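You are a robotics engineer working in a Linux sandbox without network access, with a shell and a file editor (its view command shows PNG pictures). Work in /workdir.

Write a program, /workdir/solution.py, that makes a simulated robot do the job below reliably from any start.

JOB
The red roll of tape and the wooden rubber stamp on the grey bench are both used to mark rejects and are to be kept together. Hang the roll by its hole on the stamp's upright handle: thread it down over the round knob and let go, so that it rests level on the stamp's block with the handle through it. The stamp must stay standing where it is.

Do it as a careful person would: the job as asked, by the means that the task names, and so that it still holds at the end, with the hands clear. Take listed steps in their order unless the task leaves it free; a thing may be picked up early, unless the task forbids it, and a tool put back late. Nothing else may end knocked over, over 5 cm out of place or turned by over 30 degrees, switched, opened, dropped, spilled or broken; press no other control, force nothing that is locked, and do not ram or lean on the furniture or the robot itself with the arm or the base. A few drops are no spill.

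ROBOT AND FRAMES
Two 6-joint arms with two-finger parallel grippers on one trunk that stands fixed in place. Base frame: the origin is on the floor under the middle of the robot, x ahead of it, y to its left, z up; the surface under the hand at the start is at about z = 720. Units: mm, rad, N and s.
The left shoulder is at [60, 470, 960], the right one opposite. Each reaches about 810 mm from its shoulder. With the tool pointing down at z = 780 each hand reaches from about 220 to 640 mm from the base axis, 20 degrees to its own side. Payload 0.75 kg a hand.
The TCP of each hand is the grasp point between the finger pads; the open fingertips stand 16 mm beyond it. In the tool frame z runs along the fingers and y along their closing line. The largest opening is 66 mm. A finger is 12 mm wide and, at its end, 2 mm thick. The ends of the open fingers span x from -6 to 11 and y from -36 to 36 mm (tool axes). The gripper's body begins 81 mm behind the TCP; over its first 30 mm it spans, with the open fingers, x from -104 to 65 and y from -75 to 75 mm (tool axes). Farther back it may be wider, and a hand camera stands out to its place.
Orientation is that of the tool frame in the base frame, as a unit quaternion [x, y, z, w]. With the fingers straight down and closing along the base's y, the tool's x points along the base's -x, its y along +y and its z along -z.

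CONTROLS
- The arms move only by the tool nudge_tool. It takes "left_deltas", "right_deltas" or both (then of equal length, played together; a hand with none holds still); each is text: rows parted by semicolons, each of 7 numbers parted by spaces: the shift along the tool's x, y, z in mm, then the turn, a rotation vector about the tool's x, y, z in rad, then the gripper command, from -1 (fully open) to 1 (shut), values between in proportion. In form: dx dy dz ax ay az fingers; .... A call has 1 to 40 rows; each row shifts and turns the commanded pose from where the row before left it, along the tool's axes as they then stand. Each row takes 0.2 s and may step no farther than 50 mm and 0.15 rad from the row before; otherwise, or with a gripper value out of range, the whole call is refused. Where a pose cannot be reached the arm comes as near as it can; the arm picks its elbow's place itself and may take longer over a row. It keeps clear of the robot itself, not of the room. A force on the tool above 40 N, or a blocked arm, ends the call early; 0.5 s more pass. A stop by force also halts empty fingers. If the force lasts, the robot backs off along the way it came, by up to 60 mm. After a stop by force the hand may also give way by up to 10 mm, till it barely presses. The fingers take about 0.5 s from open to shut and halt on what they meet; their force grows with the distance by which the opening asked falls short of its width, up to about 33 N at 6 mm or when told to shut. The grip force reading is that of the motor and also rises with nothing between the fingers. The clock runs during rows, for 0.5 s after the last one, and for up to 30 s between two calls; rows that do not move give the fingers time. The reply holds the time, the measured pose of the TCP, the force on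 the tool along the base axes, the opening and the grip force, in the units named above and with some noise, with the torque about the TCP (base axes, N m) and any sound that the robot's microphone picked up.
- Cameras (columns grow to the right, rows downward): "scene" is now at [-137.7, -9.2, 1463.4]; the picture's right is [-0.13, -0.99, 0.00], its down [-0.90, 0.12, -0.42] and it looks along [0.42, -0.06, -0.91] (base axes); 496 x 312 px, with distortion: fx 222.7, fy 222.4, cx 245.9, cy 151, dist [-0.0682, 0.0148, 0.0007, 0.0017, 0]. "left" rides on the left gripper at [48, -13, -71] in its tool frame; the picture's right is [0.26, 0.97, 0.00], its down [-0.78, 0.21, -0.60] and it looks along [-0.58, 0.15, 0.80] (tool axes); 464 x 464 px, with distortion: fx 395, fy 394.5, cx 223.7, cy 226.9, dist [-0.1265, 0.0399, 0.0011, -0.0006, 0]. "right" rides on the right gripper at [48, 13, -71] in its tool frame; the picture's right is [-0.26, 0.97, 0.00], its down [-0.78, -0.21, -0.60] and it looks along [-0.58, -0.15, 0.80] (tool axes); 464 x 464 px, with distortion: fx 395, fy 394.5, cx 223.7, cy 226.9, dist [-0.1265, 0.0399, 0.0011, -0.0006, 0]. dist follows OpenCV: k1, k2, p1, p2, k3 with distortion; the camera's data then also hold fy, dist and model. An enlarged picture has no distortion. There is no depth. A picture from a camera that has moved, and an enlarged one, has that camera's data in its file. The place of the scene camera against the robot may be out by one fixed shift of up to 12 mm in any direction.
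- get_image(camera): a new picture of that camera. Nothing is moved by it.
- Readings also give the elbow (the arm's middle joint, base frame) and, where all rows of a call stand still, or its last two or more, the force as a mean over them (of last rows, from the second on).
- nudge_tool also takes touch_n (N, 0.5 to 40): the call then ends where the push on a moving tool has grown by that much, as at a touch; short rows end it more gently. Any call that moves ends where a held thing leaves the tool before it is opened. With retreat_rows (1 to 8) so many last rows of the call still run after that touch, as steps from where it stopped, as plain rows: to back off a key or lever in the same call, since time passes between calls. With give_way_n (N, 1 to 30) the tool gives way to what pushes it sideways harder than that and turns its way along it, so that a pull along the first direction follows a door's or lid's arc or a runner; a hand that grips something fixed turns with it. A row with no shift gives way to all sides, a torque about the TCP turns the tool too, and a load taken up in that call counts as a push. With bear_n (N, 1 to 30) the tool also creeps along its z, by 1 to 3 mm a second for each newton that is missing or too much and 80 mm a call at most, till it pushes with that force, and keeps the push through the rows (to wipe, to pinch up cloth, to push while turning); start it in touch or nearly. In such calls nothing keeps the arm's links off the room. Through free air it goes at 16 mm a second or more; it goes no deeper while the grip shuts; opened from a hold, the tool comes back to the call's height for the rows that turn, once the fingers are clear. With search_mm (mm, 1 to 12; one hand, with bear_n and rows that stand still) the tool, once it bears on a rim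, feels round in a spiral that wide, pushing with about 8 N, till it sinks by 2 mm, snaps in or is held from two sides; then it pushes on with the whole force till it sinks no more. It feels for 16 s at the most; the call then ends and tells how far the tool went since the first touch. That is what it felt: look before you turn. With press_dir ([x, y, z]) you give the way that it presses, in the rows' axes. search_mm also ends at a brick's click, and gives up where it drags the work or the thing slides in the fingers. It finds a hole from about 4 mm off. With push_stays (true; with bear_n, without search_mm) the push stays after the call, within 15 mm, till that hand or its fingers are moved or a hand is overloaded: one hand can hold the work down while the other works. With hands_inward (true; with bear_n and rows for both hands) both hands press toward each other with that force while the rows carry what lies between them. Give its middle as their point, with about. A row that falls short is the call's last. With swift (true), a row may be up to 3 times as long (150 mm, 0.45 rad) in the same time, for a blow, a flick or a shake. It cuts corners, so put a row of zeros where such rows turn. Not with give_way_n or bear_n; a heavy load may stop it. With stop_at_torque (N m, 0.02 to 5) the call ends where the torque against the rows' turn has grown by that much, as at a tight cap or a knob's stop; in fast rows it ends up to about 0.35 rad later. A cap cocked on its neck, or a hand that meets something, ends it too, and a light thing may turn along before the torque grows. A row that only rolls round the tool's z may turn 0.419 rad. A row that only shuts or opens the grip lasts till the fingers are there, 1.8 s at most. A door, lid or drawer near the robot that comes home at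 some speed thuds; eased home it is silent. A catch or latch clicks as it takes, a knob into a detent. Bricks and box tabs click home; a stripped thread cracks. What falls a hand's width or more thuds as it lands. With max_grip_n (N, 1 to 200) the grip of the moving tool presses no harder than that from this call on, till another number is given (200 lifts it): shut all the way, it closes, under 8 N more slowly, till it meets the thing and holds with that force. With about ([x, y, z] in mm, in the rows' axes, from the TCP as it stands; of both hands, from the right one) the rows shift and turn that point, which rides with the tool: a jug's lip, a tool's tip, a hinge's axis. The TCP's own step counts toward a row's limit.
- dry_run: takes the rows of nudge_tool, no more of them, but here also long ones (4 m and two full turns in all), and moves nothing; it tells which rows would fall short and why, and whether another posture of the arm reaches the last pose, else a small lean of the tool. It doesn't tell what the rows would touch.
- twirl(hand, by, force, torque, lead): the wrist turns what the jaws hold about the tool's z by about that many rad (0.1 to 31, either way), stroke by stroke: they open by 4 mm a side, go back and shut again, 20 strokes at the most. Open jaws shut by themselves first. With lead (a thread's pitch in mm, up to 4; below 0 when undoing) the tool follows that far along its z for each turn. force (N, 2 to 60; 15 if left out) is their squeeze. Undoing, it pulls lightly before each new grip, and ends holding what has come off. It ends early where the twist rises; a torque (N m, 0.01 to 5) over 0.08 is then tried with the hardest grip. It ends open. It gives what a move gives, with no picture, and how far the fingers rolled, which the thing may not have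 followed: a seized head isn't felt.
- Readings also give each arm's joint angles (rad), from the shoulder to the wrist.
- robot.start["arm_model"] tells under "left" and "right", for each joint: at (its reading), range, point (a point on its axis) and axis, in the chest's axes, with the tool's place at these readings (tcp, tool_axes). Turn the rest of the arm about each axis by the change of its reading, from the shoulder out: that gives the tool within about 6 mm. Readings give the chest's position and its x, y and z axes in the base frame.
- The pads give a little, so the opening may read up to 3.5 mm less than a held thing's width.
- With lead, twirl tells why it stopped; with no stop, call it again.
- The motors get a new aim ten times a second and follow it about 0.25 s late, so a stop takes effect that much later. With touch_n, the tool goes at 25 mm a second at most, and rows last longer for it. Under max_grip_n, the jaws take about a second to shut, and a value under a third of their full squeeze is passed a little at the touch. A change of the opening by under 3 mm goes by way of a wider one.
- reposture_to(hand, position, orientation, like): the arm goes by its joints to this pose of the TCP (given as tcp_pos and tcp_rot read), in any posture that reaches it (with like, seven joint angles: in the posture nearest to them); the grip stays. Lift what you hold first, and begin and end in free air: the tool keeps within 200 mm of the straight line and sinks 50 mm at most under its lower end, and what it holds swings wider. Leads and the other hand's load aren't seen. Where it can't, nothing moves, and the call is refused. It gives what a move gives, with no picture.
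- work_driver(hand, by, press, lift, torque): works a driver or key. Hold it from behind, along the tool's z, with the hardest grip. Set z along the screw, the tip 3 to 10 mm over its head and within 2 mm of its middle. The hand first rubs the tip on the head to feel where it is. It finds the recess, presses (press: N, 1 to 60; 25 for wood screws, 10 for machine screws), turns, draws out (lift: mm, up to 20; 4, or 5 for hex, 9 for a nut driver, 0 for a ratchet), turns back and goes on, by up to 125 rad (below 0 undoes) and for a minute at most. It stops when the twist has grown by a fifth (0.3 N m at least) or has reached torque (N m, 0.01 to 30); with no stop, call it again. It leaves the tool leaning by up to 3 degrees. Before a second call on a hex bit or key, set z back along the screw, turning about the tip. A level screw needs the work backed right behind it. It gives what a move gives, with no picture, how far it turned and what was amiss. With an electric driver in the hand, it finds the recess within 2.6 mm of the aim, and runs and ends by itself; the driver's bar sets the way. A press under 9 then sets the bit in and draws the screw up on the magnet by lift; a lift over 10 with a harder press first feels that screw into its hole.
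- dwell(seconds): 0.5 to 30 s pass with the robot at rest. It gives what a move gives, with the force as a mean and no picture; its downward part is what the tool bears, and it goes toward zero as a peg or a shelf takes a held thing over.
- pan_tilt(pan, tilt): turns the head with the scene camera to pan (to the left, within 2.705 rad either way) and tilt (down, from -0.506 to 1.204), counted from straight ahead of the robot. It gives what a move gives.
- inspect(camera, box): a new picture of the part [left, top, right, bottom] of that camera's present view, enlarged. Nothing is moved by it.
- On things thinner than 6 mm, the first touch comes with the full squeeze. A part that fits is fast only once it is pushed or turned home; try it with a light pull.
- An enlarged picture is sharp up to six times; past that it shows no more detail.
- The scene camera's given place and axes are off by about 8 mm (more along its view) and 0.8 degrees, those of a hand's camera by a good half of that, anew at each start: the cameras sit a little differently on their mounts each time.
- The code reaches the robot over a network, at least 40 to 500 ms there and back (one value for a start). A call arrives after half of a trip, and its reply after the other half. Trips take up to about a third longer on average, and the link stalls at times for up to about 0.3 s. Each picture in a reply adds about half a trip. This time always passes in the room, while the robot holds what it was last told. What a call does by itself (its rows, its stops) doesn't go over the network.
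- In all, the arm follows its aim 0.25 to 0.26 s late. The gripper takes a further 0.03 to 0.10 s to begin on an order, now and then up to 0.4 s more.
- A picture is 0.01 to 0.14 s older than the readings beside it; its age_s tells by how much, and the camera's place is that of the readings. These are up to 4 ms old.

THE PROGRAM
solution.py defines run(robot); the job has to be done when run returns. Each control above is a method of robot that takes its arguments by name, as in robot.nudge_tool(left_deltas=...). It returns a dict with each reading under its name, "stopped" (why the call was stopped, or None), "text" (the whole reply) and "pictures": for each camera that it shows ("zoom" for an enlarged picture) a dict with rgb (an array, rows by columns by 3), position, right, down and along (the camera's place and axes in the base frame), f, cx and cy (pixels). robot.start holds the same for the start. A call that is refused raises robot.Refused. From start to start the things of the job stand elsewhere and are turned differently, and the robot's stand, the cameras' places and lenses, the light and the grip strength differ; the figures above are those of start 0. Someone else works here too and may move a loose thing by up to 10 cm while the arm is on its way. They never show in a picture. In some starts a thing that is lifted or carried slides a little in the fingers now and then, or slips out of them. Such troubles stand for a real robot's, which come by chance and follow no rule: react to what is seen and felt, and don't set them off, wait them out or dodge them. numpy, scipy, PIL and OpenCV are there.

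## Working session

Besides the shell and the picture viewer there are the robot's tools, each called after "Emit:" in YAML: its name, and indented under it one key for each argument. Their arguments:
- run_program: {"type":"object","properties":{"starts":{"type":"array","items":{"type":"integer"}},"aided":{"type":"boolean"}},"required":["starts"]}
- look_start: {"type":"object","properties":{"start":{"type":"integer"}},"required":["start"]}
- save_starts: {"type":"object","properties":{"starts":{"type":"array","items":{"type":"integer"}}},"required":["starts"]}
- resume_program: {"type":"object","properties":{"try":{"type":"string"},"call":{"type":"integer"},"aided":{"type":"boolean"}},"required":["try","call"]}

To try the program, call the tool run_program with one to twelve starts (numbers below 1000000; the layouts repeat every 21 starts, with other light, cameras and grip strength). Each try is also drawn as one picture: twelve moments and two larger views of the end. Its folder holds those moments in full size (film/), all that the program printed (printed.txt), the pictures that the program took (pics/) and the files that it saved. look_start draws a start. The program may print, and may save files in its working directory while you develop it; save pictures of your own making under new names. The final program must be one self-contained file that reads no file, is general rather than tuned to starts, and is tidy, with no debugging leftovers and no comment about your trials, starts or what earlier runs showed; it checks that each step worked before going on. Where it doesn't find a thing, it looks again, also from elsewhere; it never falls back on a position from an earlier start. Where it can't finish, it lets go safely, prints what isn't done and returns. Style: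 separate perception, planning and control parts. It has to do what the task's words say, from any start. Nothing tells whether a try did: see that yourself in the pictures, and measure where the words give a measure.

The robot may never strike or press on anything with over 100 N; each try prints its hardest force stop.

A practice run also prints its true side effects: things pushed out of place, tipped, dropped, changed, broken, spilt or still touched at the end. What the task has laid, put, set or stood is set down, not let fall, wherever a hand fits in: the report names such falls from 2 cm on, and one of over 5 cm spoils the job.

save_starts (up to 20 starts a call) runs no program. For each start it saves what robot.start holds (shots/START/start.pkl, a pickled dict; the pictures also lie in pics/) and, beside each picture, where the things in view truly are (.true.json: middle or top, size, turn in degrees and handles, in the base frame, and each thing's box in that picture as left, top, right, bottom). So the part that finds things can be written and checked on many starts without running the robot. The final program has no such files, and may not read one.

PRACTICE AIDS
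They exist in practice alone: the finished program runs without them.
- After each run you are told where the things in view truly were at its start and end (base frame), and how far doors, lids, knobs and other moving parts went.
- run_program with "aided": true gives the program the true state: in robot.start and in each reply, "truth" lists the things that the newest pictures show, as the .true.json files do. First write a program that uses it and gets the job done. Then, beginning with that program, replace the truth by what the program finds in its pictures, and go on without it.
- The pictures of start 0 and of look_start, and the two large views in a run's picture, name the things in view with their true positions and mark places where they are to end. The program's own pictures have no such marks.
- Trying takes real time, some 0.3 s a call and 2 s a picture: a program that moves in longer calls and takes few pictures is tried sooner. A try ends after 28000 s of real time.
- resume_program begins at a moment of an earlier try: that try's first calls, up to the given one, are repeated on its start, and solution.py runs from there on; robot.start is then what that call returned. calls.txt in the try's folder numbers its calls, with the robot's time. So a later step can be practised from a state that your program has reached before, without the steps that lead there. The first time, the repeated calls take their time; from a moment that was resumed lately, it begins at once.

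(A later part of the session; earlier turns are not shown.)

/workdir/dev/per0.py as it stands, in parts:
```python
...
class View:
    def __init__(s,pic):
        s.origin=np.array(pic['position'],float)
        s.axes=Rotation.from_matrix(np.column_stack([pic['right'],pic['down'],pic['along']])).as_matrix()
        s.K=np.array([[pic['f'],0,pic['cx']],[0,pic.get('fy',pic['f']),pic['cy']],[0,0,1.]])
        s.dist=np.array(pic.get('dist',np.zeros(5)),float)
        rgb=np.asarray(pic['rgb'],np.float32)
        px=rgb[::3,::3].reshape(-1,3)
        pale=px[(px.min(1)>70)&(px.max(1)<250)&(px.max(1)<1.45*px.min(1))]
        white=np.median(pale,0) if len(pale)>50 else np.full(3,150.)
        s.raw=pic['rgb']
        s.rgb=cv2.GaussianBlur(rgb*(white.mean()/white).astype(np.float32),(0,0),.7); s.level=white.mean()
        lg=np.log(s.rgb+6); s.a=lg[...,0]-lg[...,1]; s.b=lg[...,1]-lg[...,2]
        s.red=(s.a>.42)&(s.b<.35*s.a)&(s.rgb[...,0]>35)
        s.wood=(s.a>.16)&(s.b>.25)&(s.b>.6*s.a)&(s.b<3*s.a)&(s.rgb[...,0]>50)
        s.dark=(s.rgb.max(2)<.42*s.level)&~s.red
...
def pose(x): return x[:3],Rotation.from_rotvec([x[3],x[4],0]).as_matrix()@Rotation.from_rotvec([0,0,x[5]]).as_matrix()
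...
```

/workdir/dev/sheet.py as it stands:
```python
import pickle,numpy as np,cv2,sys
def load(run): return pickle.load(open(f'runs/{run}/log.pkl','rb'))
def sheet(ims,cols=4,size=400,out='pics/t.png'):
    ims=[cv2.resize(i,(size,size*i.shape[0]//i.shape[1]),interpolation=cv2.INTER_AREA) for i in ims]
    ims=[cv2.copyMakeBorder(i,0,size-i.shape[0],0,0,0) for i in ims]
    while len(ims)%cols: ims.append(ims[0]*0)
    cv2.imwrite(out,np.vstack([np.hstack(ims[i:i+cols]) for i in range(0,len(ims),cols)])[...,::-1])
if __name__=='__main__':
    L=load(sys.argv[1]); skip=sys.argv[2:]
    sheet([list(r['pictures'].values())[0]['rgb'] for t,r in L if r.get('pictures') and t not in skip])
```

View /workdir/pics/t.png

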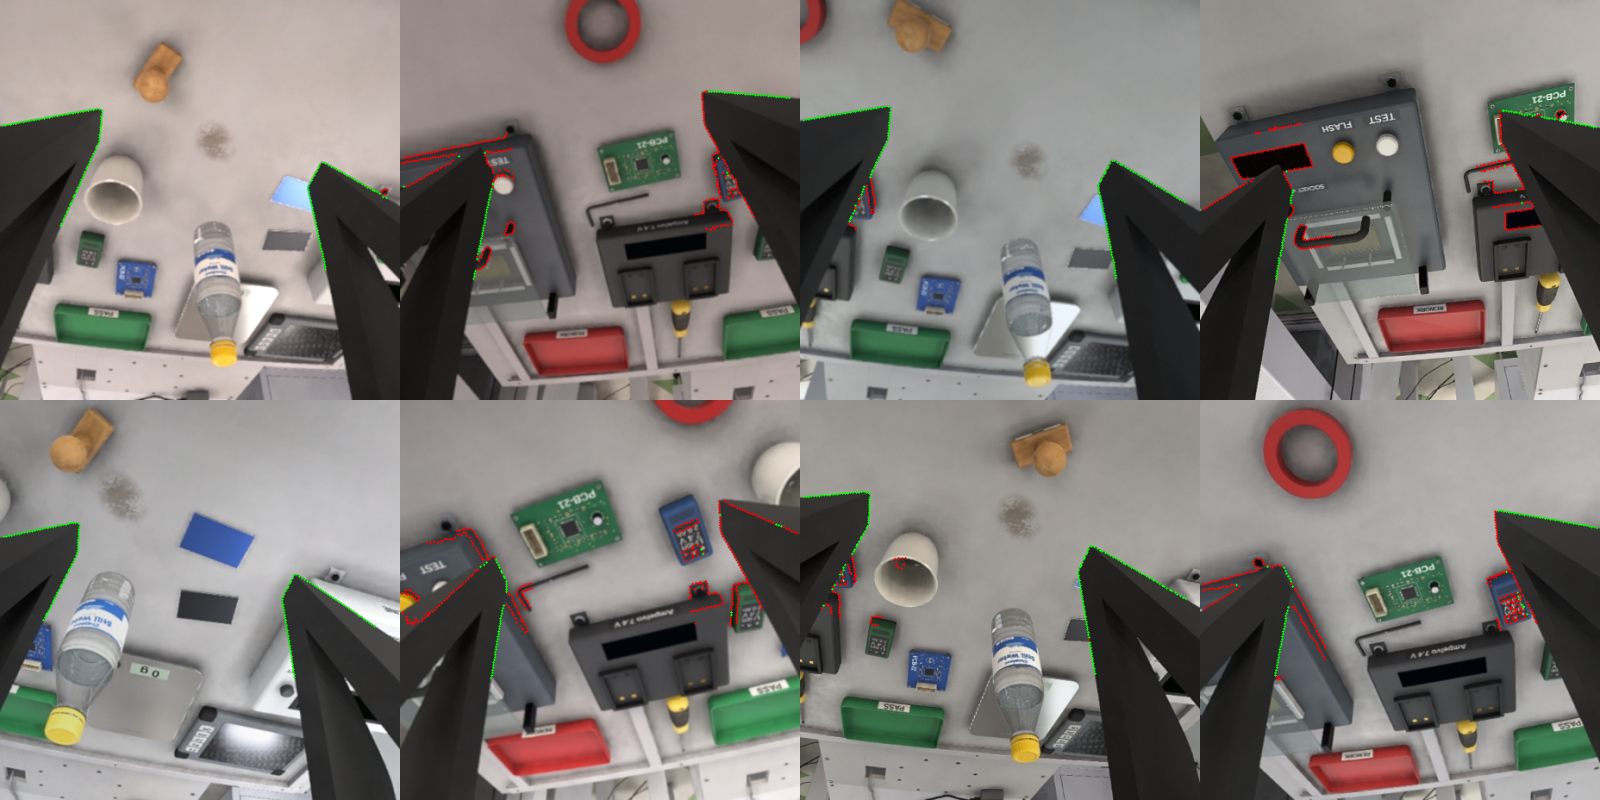

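```bash
cd /workdir; cat > dev/p1_perception.py <<'E'
"""Hang the red roll of tape on the upright handle of the wooden rubber stamp.

The roll is wider than the jaws open, so it is pinched by its wall. It is then lowered over the
knob under the eye of the hand's camera, leaning a little so that the finger in the hole stays
clear of the knob. If no hand reaches both things, the roll is first set down between the hands.

Lengths are in mm, angles in rad.
"""
from dataclasses import dataclass

import cv2
import numpy as np
from scipy.ndimage import binary_fill_holes, map_coordinates
from scipy.spatial.transform import Rotation

# ======================================================================================
# Geometry
# ======================================================================================

UP = np.array([0.0, 0.0, 1.0])
TOOL_DOWN = np.diag([-1.0, 1.0, -1.0])
BENCH_Z = 720.0

ROLL_RADIUS, HOLE_RADIUS, ROLL_HALF_HEIGHT = 40.0, 28.2, 9.0
WALL_RADIUS = (ROLL_RADIUS + HOLE_RADIUS) / 2

# The stamp's frame lies on the middle of the block's top, with x along the block.
BLOCK_HALF_LENGTH, BLOCK_HALF_WIDTH, BLOCK_HEIGHT = 31.0, 15.0, 17.0
KNOB_HEIGHT, KNOB_RADIUS, HANDLE_HEIGHT = 44.1, 15.65, 61.0

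MAX_OPENING = 66.0
FINGERTIP = np.array([3.5, 0.0, 16.0])  # middle between the fingers' ends, in the tool's frame


def unit(v):
    return v / (np.linalg.norm(v, axis=-1, keepdims=True) + 1e-12)


def turn(vector):
    return Rotation.from_rotvec(vector).as_matrix()


def turn_vector(matrix):
    return Rotation.from_matrix(matrix).as_rotvec()


def angle_between(a, b):
    return np.arctan2(np.linalg.norm(np.cross(a, b)), np.dot(a, b))


def turn_onto(a, b):
    """The least rotation that brings direction a onto direction b."""
    return turn(unit(np.cross(a, b)) * angle_between(a, b))


def heading(angle):
    return np.array([np.cos(angle), np.sin(angle), 0.0])


def apart(a, b):
    """Distance between two points as seen from above."""
    return np.linalg.norm((np.asarray(a) - b)[..., :2], axis=-1)


@dataclass
class Pose:
    p: np.ndarray
    R: np.ndarray

    def __matmul__(self, other):
        return Pose(self.apply(other.p), self.R @ other.R)

    def apply(self, points):
        return np.asarray(points) @ self.R.T + self.p

    def inverse(self):
        return Pose(-self.R.T @ self.p, self.R.T)

    def shifted(self, by):
        return Pose(self.p + by, self.R)

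    @property
    def axis(self):
        return self.R[:, 2]


# ======================================================================================
# Perception
# ======================================================================================

def camera_pose(picture):
    axes = np.column_stack([picture["right"], picture["down"], picture["along"]])
    return Pose(np.array(picture["position"], float), Rotation.from_matrix(axes).as_matrix())


class View:
    """A picture with its camera, white-balanced on the bench and sorted into colours."""

    def __init__(self, picture, camera=None):
        self.camera = camera or camera_pose(picture)
        self.f = picture["f"]
        self.matrix = np.array([[self.f, 0, picture["cx"]],
                                [0, picture.get("fy", self.f), picture["cy"]], [0, 0, 1.0]])
        self.distortion = np.array(picture.get("dist", np.zeros(5)), float)

        rgb = np.asarray(picture["rgb"], np.float32)
        sample = rgb[::3, ::3].reshape(-1, 3)
        least, most = sample.min(1), sample.max(1)
        grey = sample[(least > 0.6 * np.percentile(least, 90)) & (most < 1.45 * least)]
        white = np.median(grey if len(grey) > 50 else sample, axis=0) + 1
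        self.rgb = cv2.GaussianBlur(rgb / white.astype(np.float32), (0, 0), 0.7)

        logs = np.log(self.rgb + 0.04)
        redness, yellowness = logs[..., 0] - logs[..., 1], logs[..., 1] - logs[..., 2]
        self.red = (redness > 0.36) & (yellowness < 0.4 * redness) & (self.rgb[..., 0] > 0.2)
        self.wood = binary_fill_holes((redness > 0.13) & (yellowness > 0.22) & (self.rgb[..., 0] > 0.3)
                                      & (yellowness > 0.55 * redness) & (yellowness < 3 * redness))
        self.dark = (self.rgb.max(2) < 0.45) & ~self.red & ~self.wood
        self.hidden = self.dark.copy()

    def rays(self, pixels):
        flat = cv2.undistortPoints(np.asarray(pixels, float).reshape(-1, 1, 2),
                                   self.matrix, self.distortion).reshape(-1, 2)
        return unit(np.c_[flat, np.ones(len(flat))]) @ self.camera.R.T

    def project(self, points):
        seen = self.camera.inverse().apply(np.atleast_2d(points))
        seen[:, 2] = np.maximum(seen[:, 2], 1.0)
        return cv2.projectPoints(seen, np.zeros(3), np.zeros(3), self.matrix, self.distortion)[0][:, 0]

    def contains(self, pixels, margin=0):
        size = np.array(self.red.shape[::-1])
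        return ((pixels >= margin) & (pixels <= size - 1 - margin)).all(-1)

    def on_level(self, pixels, z):
        """Where the pixels' rays meet the height z."""
        rays = self.rays(pixels)
        return self.camera.p + rays * ((z - self.camera.p[2]) / np.minimum(rays[:, 2:], -0.05))

    def hide(self, fingers, tool):
        """Mark what the hand's own fingers cover."""
        rows, columns = np.mgrid[0:self.red.shape[0]:4, 0:self.red.shape[1]:4]
        gap = gaps(fingers, tool, self, self.rays(np.c_[columns.ravel(), rows.ravel()] + 1.5))
        gap = cv2.resize(gap.reshape(rows.shape), self.red.shape[::-1])
        self.hidden |= (gap < 0.3) & ~self.red & ~self.wood

    def outline(self, mask, hidden):
        """Sub-pixel points on the mask's edge, except where it borders on something hidden."""
        contours = cv2.findContours(mask.astype(np.uint8), cv2.RETR_LIST, cv2.CHAIN_APPROX_NONE)[0]
        points = np.vstack([c[:, 0] for c in contours if len(c) > 15] + [np.zeros((0, 2), int)])
        slope = np.dstack(np.gradient(cv2.GaussianBlur(mask.astype(np.float32), (0, 0), 2))[::-1])
        outward = -unit(slope[points[:, 1], points[:, 0]])
        steps = np.linspace(-3, 4, 15)
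        lines = points[:, None] + steps[:, None] * outward[:, None]
        lines = lines[self.contains(lines, 1).all(1)]
        beyond = np.rint(lines[:, -1]).astype(int)
        lines = lines[~(hidden | mask)[beyond[:, 1], beyond[:, 0]]]
        colours = np.stack([map_coordinates(self.rgb[..., k], [lines[..., 1], lines[..., 0]], order=1)
                            for k in range(3)], -1)
        contrast = colours[:, :1] - colours[:, -1:]
        inside = ((colours - colours[:, -1:]) * contrast).sum(2) / ((contrast ** 2).sum(2) + 1e-9)
        share = (np.clip(inside, 0, 1).sum(1, keepdims=True) - 0.5) / (len(steps) - 1)
        return lines[:, 0] + share * (lines[:, -1] - lines[:, 0])


# Each shape tells, for rays given in its own frame, by how much they miss it (below 0: they hit).

def convex_gap(origin, rays, corners, edges):
    spans = unit(np.cross(rays[:, None], edges)) @ (corners - origin).T
    return np.maximum(spans.min(2), -spans.max(2)).max(1)


def box_corners(x, y, z):
    return np.array([[a, b, c] for a in x for b in y for c in z], float)


class RollShape:
    name = "roll"
    rest_height = ROLL_HALF_HEIGHT  # of its frame over the bench
    middle = np.zeros(3)
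    radius = 42.0
    area = (700, 6000)  # of its colour in a picture, mm^2
    yaws = (0.0,)

    @staticmethod
    def masks(view):
        return view.red, view.hidden

    @staticmethod
    def gap(origin, rays):
        slope = rays[:, :2] / np.where(np.abs(rays[:, 2:]) < 1e-4, 1e-4, rays[:, 2:])
        top, bottom = (origin[:2] + slope * (z - origin[2]) for z in (ROLL_HALF_HEIGHT, -ROLL_HALF_HEIGHT))
        run = bottom - top
        nearest = top + run * np.clip(-(top * run).sum(1) / ((run ** 2).sum(1) + 1e-9), 0, 1)[:, None]
        farthest = np.where(((top ** 2).sum(1) > (bottom ** 2).sum(1))[:, None], top, bottom)
        outside = np.linalg.norm(nearest, axis=1) - ROLL_RADIUS
        through = HOLE_RADIUS - np.linalg.norm(farthest, axis=1)
        across = unit(np.where((outside > through)[:, None], nearest, farthest))
        return np.maximum(outside, through) / np.sqrt(1 + (across * slope).sum(1) ** 2)


class StampShape:
    """The bare wood: a rounded block less its label, and the handle as a string of balls."""
    name = "stamp"
    rest_height = BLOCK_HEIGHT
    middle = np.array([0.0, 0.0, 20.0])
    radius = 52.0
    area = (500, 4500)
    yaws = np.arange(8) * np.pi / 4

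    rounding = 3.5
    block = box_corners((-27.5, 27.5), (-11.5, 11.5), (-10.1, -3.5))
    label = box_corners((-25.0, 25.0), (-BLOCK_HALF_WIDTH,), (-13.0, -2.7))
    profile = np.array([[1.0, 8.6], [18.8, 6.5], [32.7, 11.3], [KNOB_HEIGHT, KNOB_RADIUS], [59.4, 1.6]])
    balls = np.vstack([np.linspace(a, b, 7) for a, b in zip(profile, profile[1:])])

    @staticmethod
    def masks(view):
        return view.wood, view.hidden | view.red

    def gap(self, origin, rays):
        centres = np.outer(self.balls[:, 0], UP) - origin
        misses = np.sqrt(np.maximum((centres ** 2).sum(1) - (rays @ centres.T) ** 2, 0))
        block = convex_gap(origin, rays, self.block, np.eye(3)) - self.rounding
        if origin[1] < -BLOCK_HALF_WIDTH - 2:
            block = np.maximum(block, -convex_gap(origin, rays, self.label, np.eye(3)))
        return np.minimum((misses - self.balls[:, 1]).min(1), block)


class FingersShape:
    """The two wedge-shaped fingers at a given opening, in the tool's frame."""
    TIP_X, TIP_Y = (-1.2, 8.3), (-1.3, 0.4)
    FLARE_X, FLARE_Y = (-0.33, 0.21), (0.08, 0.40)
    LENGTH = 60.0

    def __init__(self, opening):
        self.opening = opening
        tip = box_corners(self.TIP_X, np.add(self.TIP_Y, opening / 2), (FINGERTIP[2],))
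        flare = box_corners(self.FLARE_X, self.FLARE_Y, (-1.0,))
        self.corners = np.vstack([tip, tip + self.LENGTH * flare])
        self.edges = np.vstack([np.eye(3)[:2], flare])

    def gap(self, origin, rays):
        return np.minimum(*(convex_gap(origin, rays, self.corners * mirror, self.edges * mirror)
                            for mirror in ([1, 1, 1], [1, -1, 1])))


ROLL, STAMP = RollShape(), StampShape()


@dataclass
class Sighting:
    pose: Pose
    match: float  # share of the outline that lies on the model's
    spread: np.ndarray  # uncertainty of the shift (3) and of the turn (3)
    overlap: float = 0.0  # of the model's silhouette and the coloured patch
    shown: float = 0.0  # share of the model's silhouette that is in plain view

    @property
    def good(self):
        return self.match > 0.65 and self.overlap > 0.75

    @property
    def whole(self):
        return self.good and self.shown > 0.6


def gaps(shape, pose, view, rays):
    return shape.gap(pose.inverse().apply(view.camera.p), rays @ pose.R)


def fit(shape, view, pixels, seed, freedom, coarsest=8.0):
    """Robustly fit a shape's pose to outline pixels; freedom is the seed's (mm, tilt, yaw) error."""
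    rays = view.rays(pixels[::1 + len(pixels) // 300])
    sigma = np.repeat(freedom, (3, 2, 1))
    finest = max(0.5, np.linalg.norm(seed.p - view.camera.p) / view.f)
    weight = min(1.0, 40 / len(rays)) / (0.5 * finest) ** 2  # neighbouring points err alike
    probes = np.repeat((0.05, 0.001), 3)

    def posed(x):
        return Pose(seed.p + x[:3], turn(x[3:]) @ seed.R)

    x = np.zeros(6)
    for scale in np.r_[np.geomspace(max(coarsest, finest), finest, 12), [finest] * 4]:
        miss = gaps(shape, posed(x), view, rays)
        slope = np.column_stack([gaps(shape, posed(x + d), view, rays) - miss for d in np.diag(probes)]) / probes
        trust = weight * (finest / scale) ** 2 / (1 + (miss / scale) ** 2 / 2) ** 2
        normal = slope.T @ (slope * trust[:, None]) + np.diag(sigma ** -2.0)
        x -= np.linalg.solve(normal, slope.T @ (trust * miss) + x / sigma ** 2)
    match = np.mean(np.abs(gaps(shape, posed(x), view, rays)) < 1.5 * finest)
    return Sighting(posed(x), match, np.sqrt(np.diag(np.linalg.inv(normal))))


def compare(shape, view, sighting):
    """Rate a sighting by how its silhouette covers the patch of the thing's colour."""
    mask, hidden = shape.masks(view)
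    offset = sighting.pose.apply(shape.middle) - view.camera.p
    grid = box_corners(*[np.linspace(-1.15, 1.15, 60) * shape.radius] * 2, (0,))
    points = offset + grid @ turn_onto(UP, offset).T
    model = gaps(shape, sighting.pose, view, unit(points)) < 0
    pixels = view.project(view.camera.p + points)
    framed = view.contains(pixels)
    columns, rows = np.rint(pixels[framed]).astype(int).T
    patch, covered = mask[rows, columns], (hidden | view.wood | view.red)[rows, columns]
    both = (model[framed] & patch).sum()
    sighting.overlap = both / max(1, (patch | model[framed] & ~covered).sum())
    sighting.shown = both / max(1, model.sum())
    return sighting


def edge_near(shape, view, edge, middle, reach):
    """Those of the outline pixels whose rays pass a point within reach."""
    if len(edge) == 0:
        return edge
    return edge[np.linalg.norm(np.cross(view.rays(edge), middle - view.camera.p), axis=1) < reach]


def track(shape, view, seed, freedom, coarsest=8.0):
    """Sight a thing whose pose is roughly known, or give None."""
    edge = view.outline(*shape.masks(view))
    edge = edge_near(shape, view, edge, seed.apply(shape.middle), shape.radius + 2 * freedom[0])
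    if len(edge) < 40:
        return None
    sighting = compare(shape, view, fit(shape, view, edge, seed, freedom, coarsest))
    return sighting if sighting.good else None


def find(shape, view):
    """Sight a thing that rests on the bench anywhere in the view, or give None."""
    mask, hidden = shape.masks(view)
    edge = view.outline(mask, hidden)
    count, labels, stats, centres = cv2.connectedComponentsWithStats(mask.astype(np.uint8))
    sightings = []
    for k in 1 + np.argsort(-stats[1:, cv2.CC_STAT_AREA])[:8]:
        middle = view.on_level(centres[k], BENCH_Z + shape.rest_height + shape.middle[2])[0]
        area = stats[k, cv2.CC_STAT_AREA] * (np.linalg.norm(middle - view.camera.p) / view.f) ** 2
        near = edge_near(shape, view, edge, middle, 1.5 * shape.radius)
        if not shape.area[0] < area < shape.area[1] or len(near) < 30 or apart(middle, np.zeros(3)) > 850:
            continue
        for yaw in shape.yaws:
            seed = Pose(middle - shape.middle, turn(yaw * UP))
            sighting = compare(shape, view, fit(shape, view, near, seed, (20, 0.1, 0.5)))
            if sighting.good and abs(sighting.pose.p[2] - BENCH_Z - shape.rest_height) < 60:
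                sightings.append(sighting)
    return max(sightings, key=lambda s: s.match + s.overlap, default=None)


def sight_fingers(view, tool, opening):
    """The tool's pose as its fingertips show it against a light ground, or None."""
    fingers = FingersShape(opening)
    edge = view.outline(view.dark, view.rgb.max(2) < 0.55)
    ends = [edge_near(fingers, view, edge, tool.apply(FINGERTIP + [0, side * opening / 2, 0]), 24)
            for side in (-1, 1)]
    if min(map(len, ends)) < 80:
        return None
    sighting = fit(fingers, view, np.vstack(ends), tool, (5, 0.004, 0.006))
    sure = sighting.match > 0.85 and sighting.spread[:3].max() < 0.7
    return sighting.pose if sure and np.linalg.norm(sighting.pose.p - tool.p) < 16 else None


def bare_bench(view, spots, radius, roll):
    """For each spot: does the view show plain bench all round it, once the roll is taken away?"""
    disc = box_corners(*[np.linspace(-radius, radius, 31)] * 2, (0,))
    disc = disc[apart(disc, np.zeros(3)) <= radius]
    points = (spots[:, None] + disc).reshape(-1, 3)
    pixels = view.project(points)
    smooth = cv2.GaussianBlur(view.rgb, (0, 0), 1.0)
    colour = np.stack([map_coordinates(smooth[..., k], pixels.T[::-1], order=1, mode="nearest")
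                       for k in range(3)], -1)
    sight_lines = unit(points - view.camera.p)
    by_roll = (apart(points, roll.p) < ROLL_RADIUS + 18) | (gaps(ROLL, roll, view, sight_lines) < 6)
    odd = ~view.contains(pixels) | (np.ptp(colour, axis=1) > 0.12) | (np.abs(colour.mean(1) - 1) > 0.3)
    light = np.ma.masked_where(by_roll, colour.mean(1)).reshape(len(spots), -1)
    even = (light.max(1) - light.min(1)).filled(0) < 0.22
    return even & ~(odd & ~by_roll).reshape(len(spots), -1).any(1)

E
cat > dev/test_find.py <<'E'
import sys,json,time; sys.path.insert(0,'dev')
from sheet import *; from p1_perception import *
np.set_printoptions(precision=1,suppress=True,linewidth=200)
for i in range(int(sys.argv[1]),int(sys.argv[2])):
    s=pickle.load(open(f'shots/{i}/start.pkl','rb')); T={x['name']:x for x in json.load(open(f'shots/{i}/pics/000_scene.true.json'))['things']}
    out=f'{i} {s["pictures"]["scene"]["position"][[0,2]]} '; t0=time.time()
    for c in ('scene','left','right'):
        v=View(s['pictures'][c])
        for sh,n in ((ROLL,'roll of marking tape'),(STAMP,'rubber stamp')):
            f=find(sh,v); tp=np.r_[T[n]['centre'][:2],720+sh.rest_height]
            inv=v.contains(v.project(tp+sh.middle),15)[0]
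            if f: out+=f'| {c[0]}{sh.name[0]} {np.linalg.norm(f.pose.p-tp):.0f} m{f.match:.2f} o{f.overlap:.2f} s{f.shown:.1f} '+(f'y{(np.degrees(np.arctan2(f.pose.R[1,0],f.pose.R[0,0]))-T[n]["yaw"]+90)%180-90:.0f} ' if sh is STAMP else '')
            elif inv: out+=f'| {c[0]}{sh.name[0]} MISS '
    print(out,f'{time.time()-t0:.1f}s')
E
python3 dev/test_find.py 0 24
```

```text
0 [-137.7 1463.4] | sr MISS | ss MISS | ls 11 m1.00 o0.95 s1.0 y1 | rr 15 m1.00 o0.93 s0.7  1.4s
1 [-132.8 1467.5] | sr MISS | ss 11 m1.00 o0.79 s0.8 y3 | ls 14 m1.00 o0.97 s1.0 y-1  1.7s
2 [-114.5 1489. ] | sr 29 m1.00 o0.82 s0.9 | ss 23 m1.00 o0.86 s0.9 y1 | ls 13 m1.00 o0.97 s1.0 y-2  1.8s
3 [-123.2 1476.2] | sr 9 m0.98 o0.75 s0.8 | ss 19 m1.00 o0.83 s0.8 y-0 | ls 21 m0.99 o0.96 s1.0 y2 | rr 13 m1.00 o0.94 s1.0  1.5s
4 [-132.  1469.2] | sr MISS | ss 22 m1.00 o0.80 s0.8 y1 | ls 9 m0.98 o0.95 s1.0 y-2 | rr 26 m1.00 o0.95 s1.0  1.5s
5 [-138.9 1462.1] | sr MISS | ss 16 m1.00 o0.78 s0.8 y-11 | ls 8 m1.00 o0.97 s1.0 y2  1.4s
6 [-123.6 1475.6] | sr 13 m1.00 o0.80 s0.9 | ss 16 m1.00 o0.83 s0.8 y-0 | rr 12 m0.99 o0.94 s1.0  0.7s
7 [-137.9 1466.8] | sr 22 m0.98 o0.76 s0.9 | ss 21 m1.00 o0.80 s0.8 y-1  0.6s
8 [-140.1 1461.2] | sr MISS | ss 22 m1.00 o0.82 s0.8 y-0 | ls 24 m1.00 o0.97 s0.8 y0  1.1s
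9 [-140.7 1463.9] | sr 8 m0.94 o0.79 s0.9 | ss MISS | ls 18 m1.00 o0.96 s1.0 y-0  1.4s
10 [-132.  1467.5] | sr 13 m0.96 o0.79 s0.9 | ss 25 m1.00 o0.85 s0.8 y-2  0.6s
11 [-119.1 1484.1] | sr 21 m0.96 o0.80 s0.9 | ss 29 m1.00 o0.77 s0.8 y1 | ls 16 m0.99 o0.96 s1.0 y-3  1.1s
12 [-143.8 1459.7] | sr 16 m0.85 o0.80 s0.8 | ss 3 m1.00 o0.80 s0.8 y-1  0.6s
13 [-106.4 1498.9] | sr MISS | ss MISS | ls 18 m1.00 o0.95 s1.0 y1 | rr 40 m0.99 o0.95 s0.9  1.3s
14 [-138.1 1463.9] | sr 12 m1.00 o0.80 s0.9 | ss 19 m1.00 o0.90 s0.9 y2 | ls 23 m1.00 o0.97 s0.9 y0  1.4s
15 [-149.5 1461.3] | sr 13 m0.97 o0.82 s0.9 | ss MISS | ls 12 m1.00 o0.99 s1.0 y-3  1.2s
16 [-119.6 1486.2] | sr 8 m1.00 o0.83 s0.9 | ss 6 m1.00 o0.83 s0.8 y1 | rr 17 m1.00 o0.93 s1.0  1.1s
17 [-123.3 1475.9] | sr MISS | ss 17 m1.00 o0.79 s0.8 y-1 | rr 42 m0.99 o0.96 s1.0  0.8s
18 [-129.6 1479. ] | sr 16 m0.97 o0.79 s0.9 | ss 25 m1.00 o0.76 s0.8 y2 | ls MISS  0.8s
19 [-117.6 1493.5] | sr MISS | ss 18 m1.00 o0.79 s0.8 y1 | ls 22 m0.97 o0.94 s1.0 y0  1.6s
20 [-140.4 1461.2] | sr 17 m0.95 o0.76 s0.9 | ss 38 m1.00 o0.81 s0.8 y7 | ls 18 m0.98 o0.96 s1.0 y1  1.5s
21 [-137.  1464.3] | sr 13 m1.00 o0.78 s0.9 | ss 11 m1.00 o0.88 s0.9 y-1 | ls 11 m1.00 o0.98 s1.0 y1  1.8s
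22 [-126.6 1479.1] | sr 24 m1.00 o0.85 s0.9 | ss 14 m1.00 o0.86 s0.9 y1  0.7s
23 [-121.  1486.8] | sr 32 m1.00 o0.83 s0.9 | ss 28 m1.00 o0.86 s0.9 y5 | ls 16 m1.00 o0.96 s1.0 y-2 | rr 21 m1.00 o0.94 s1.0  1.4s
```

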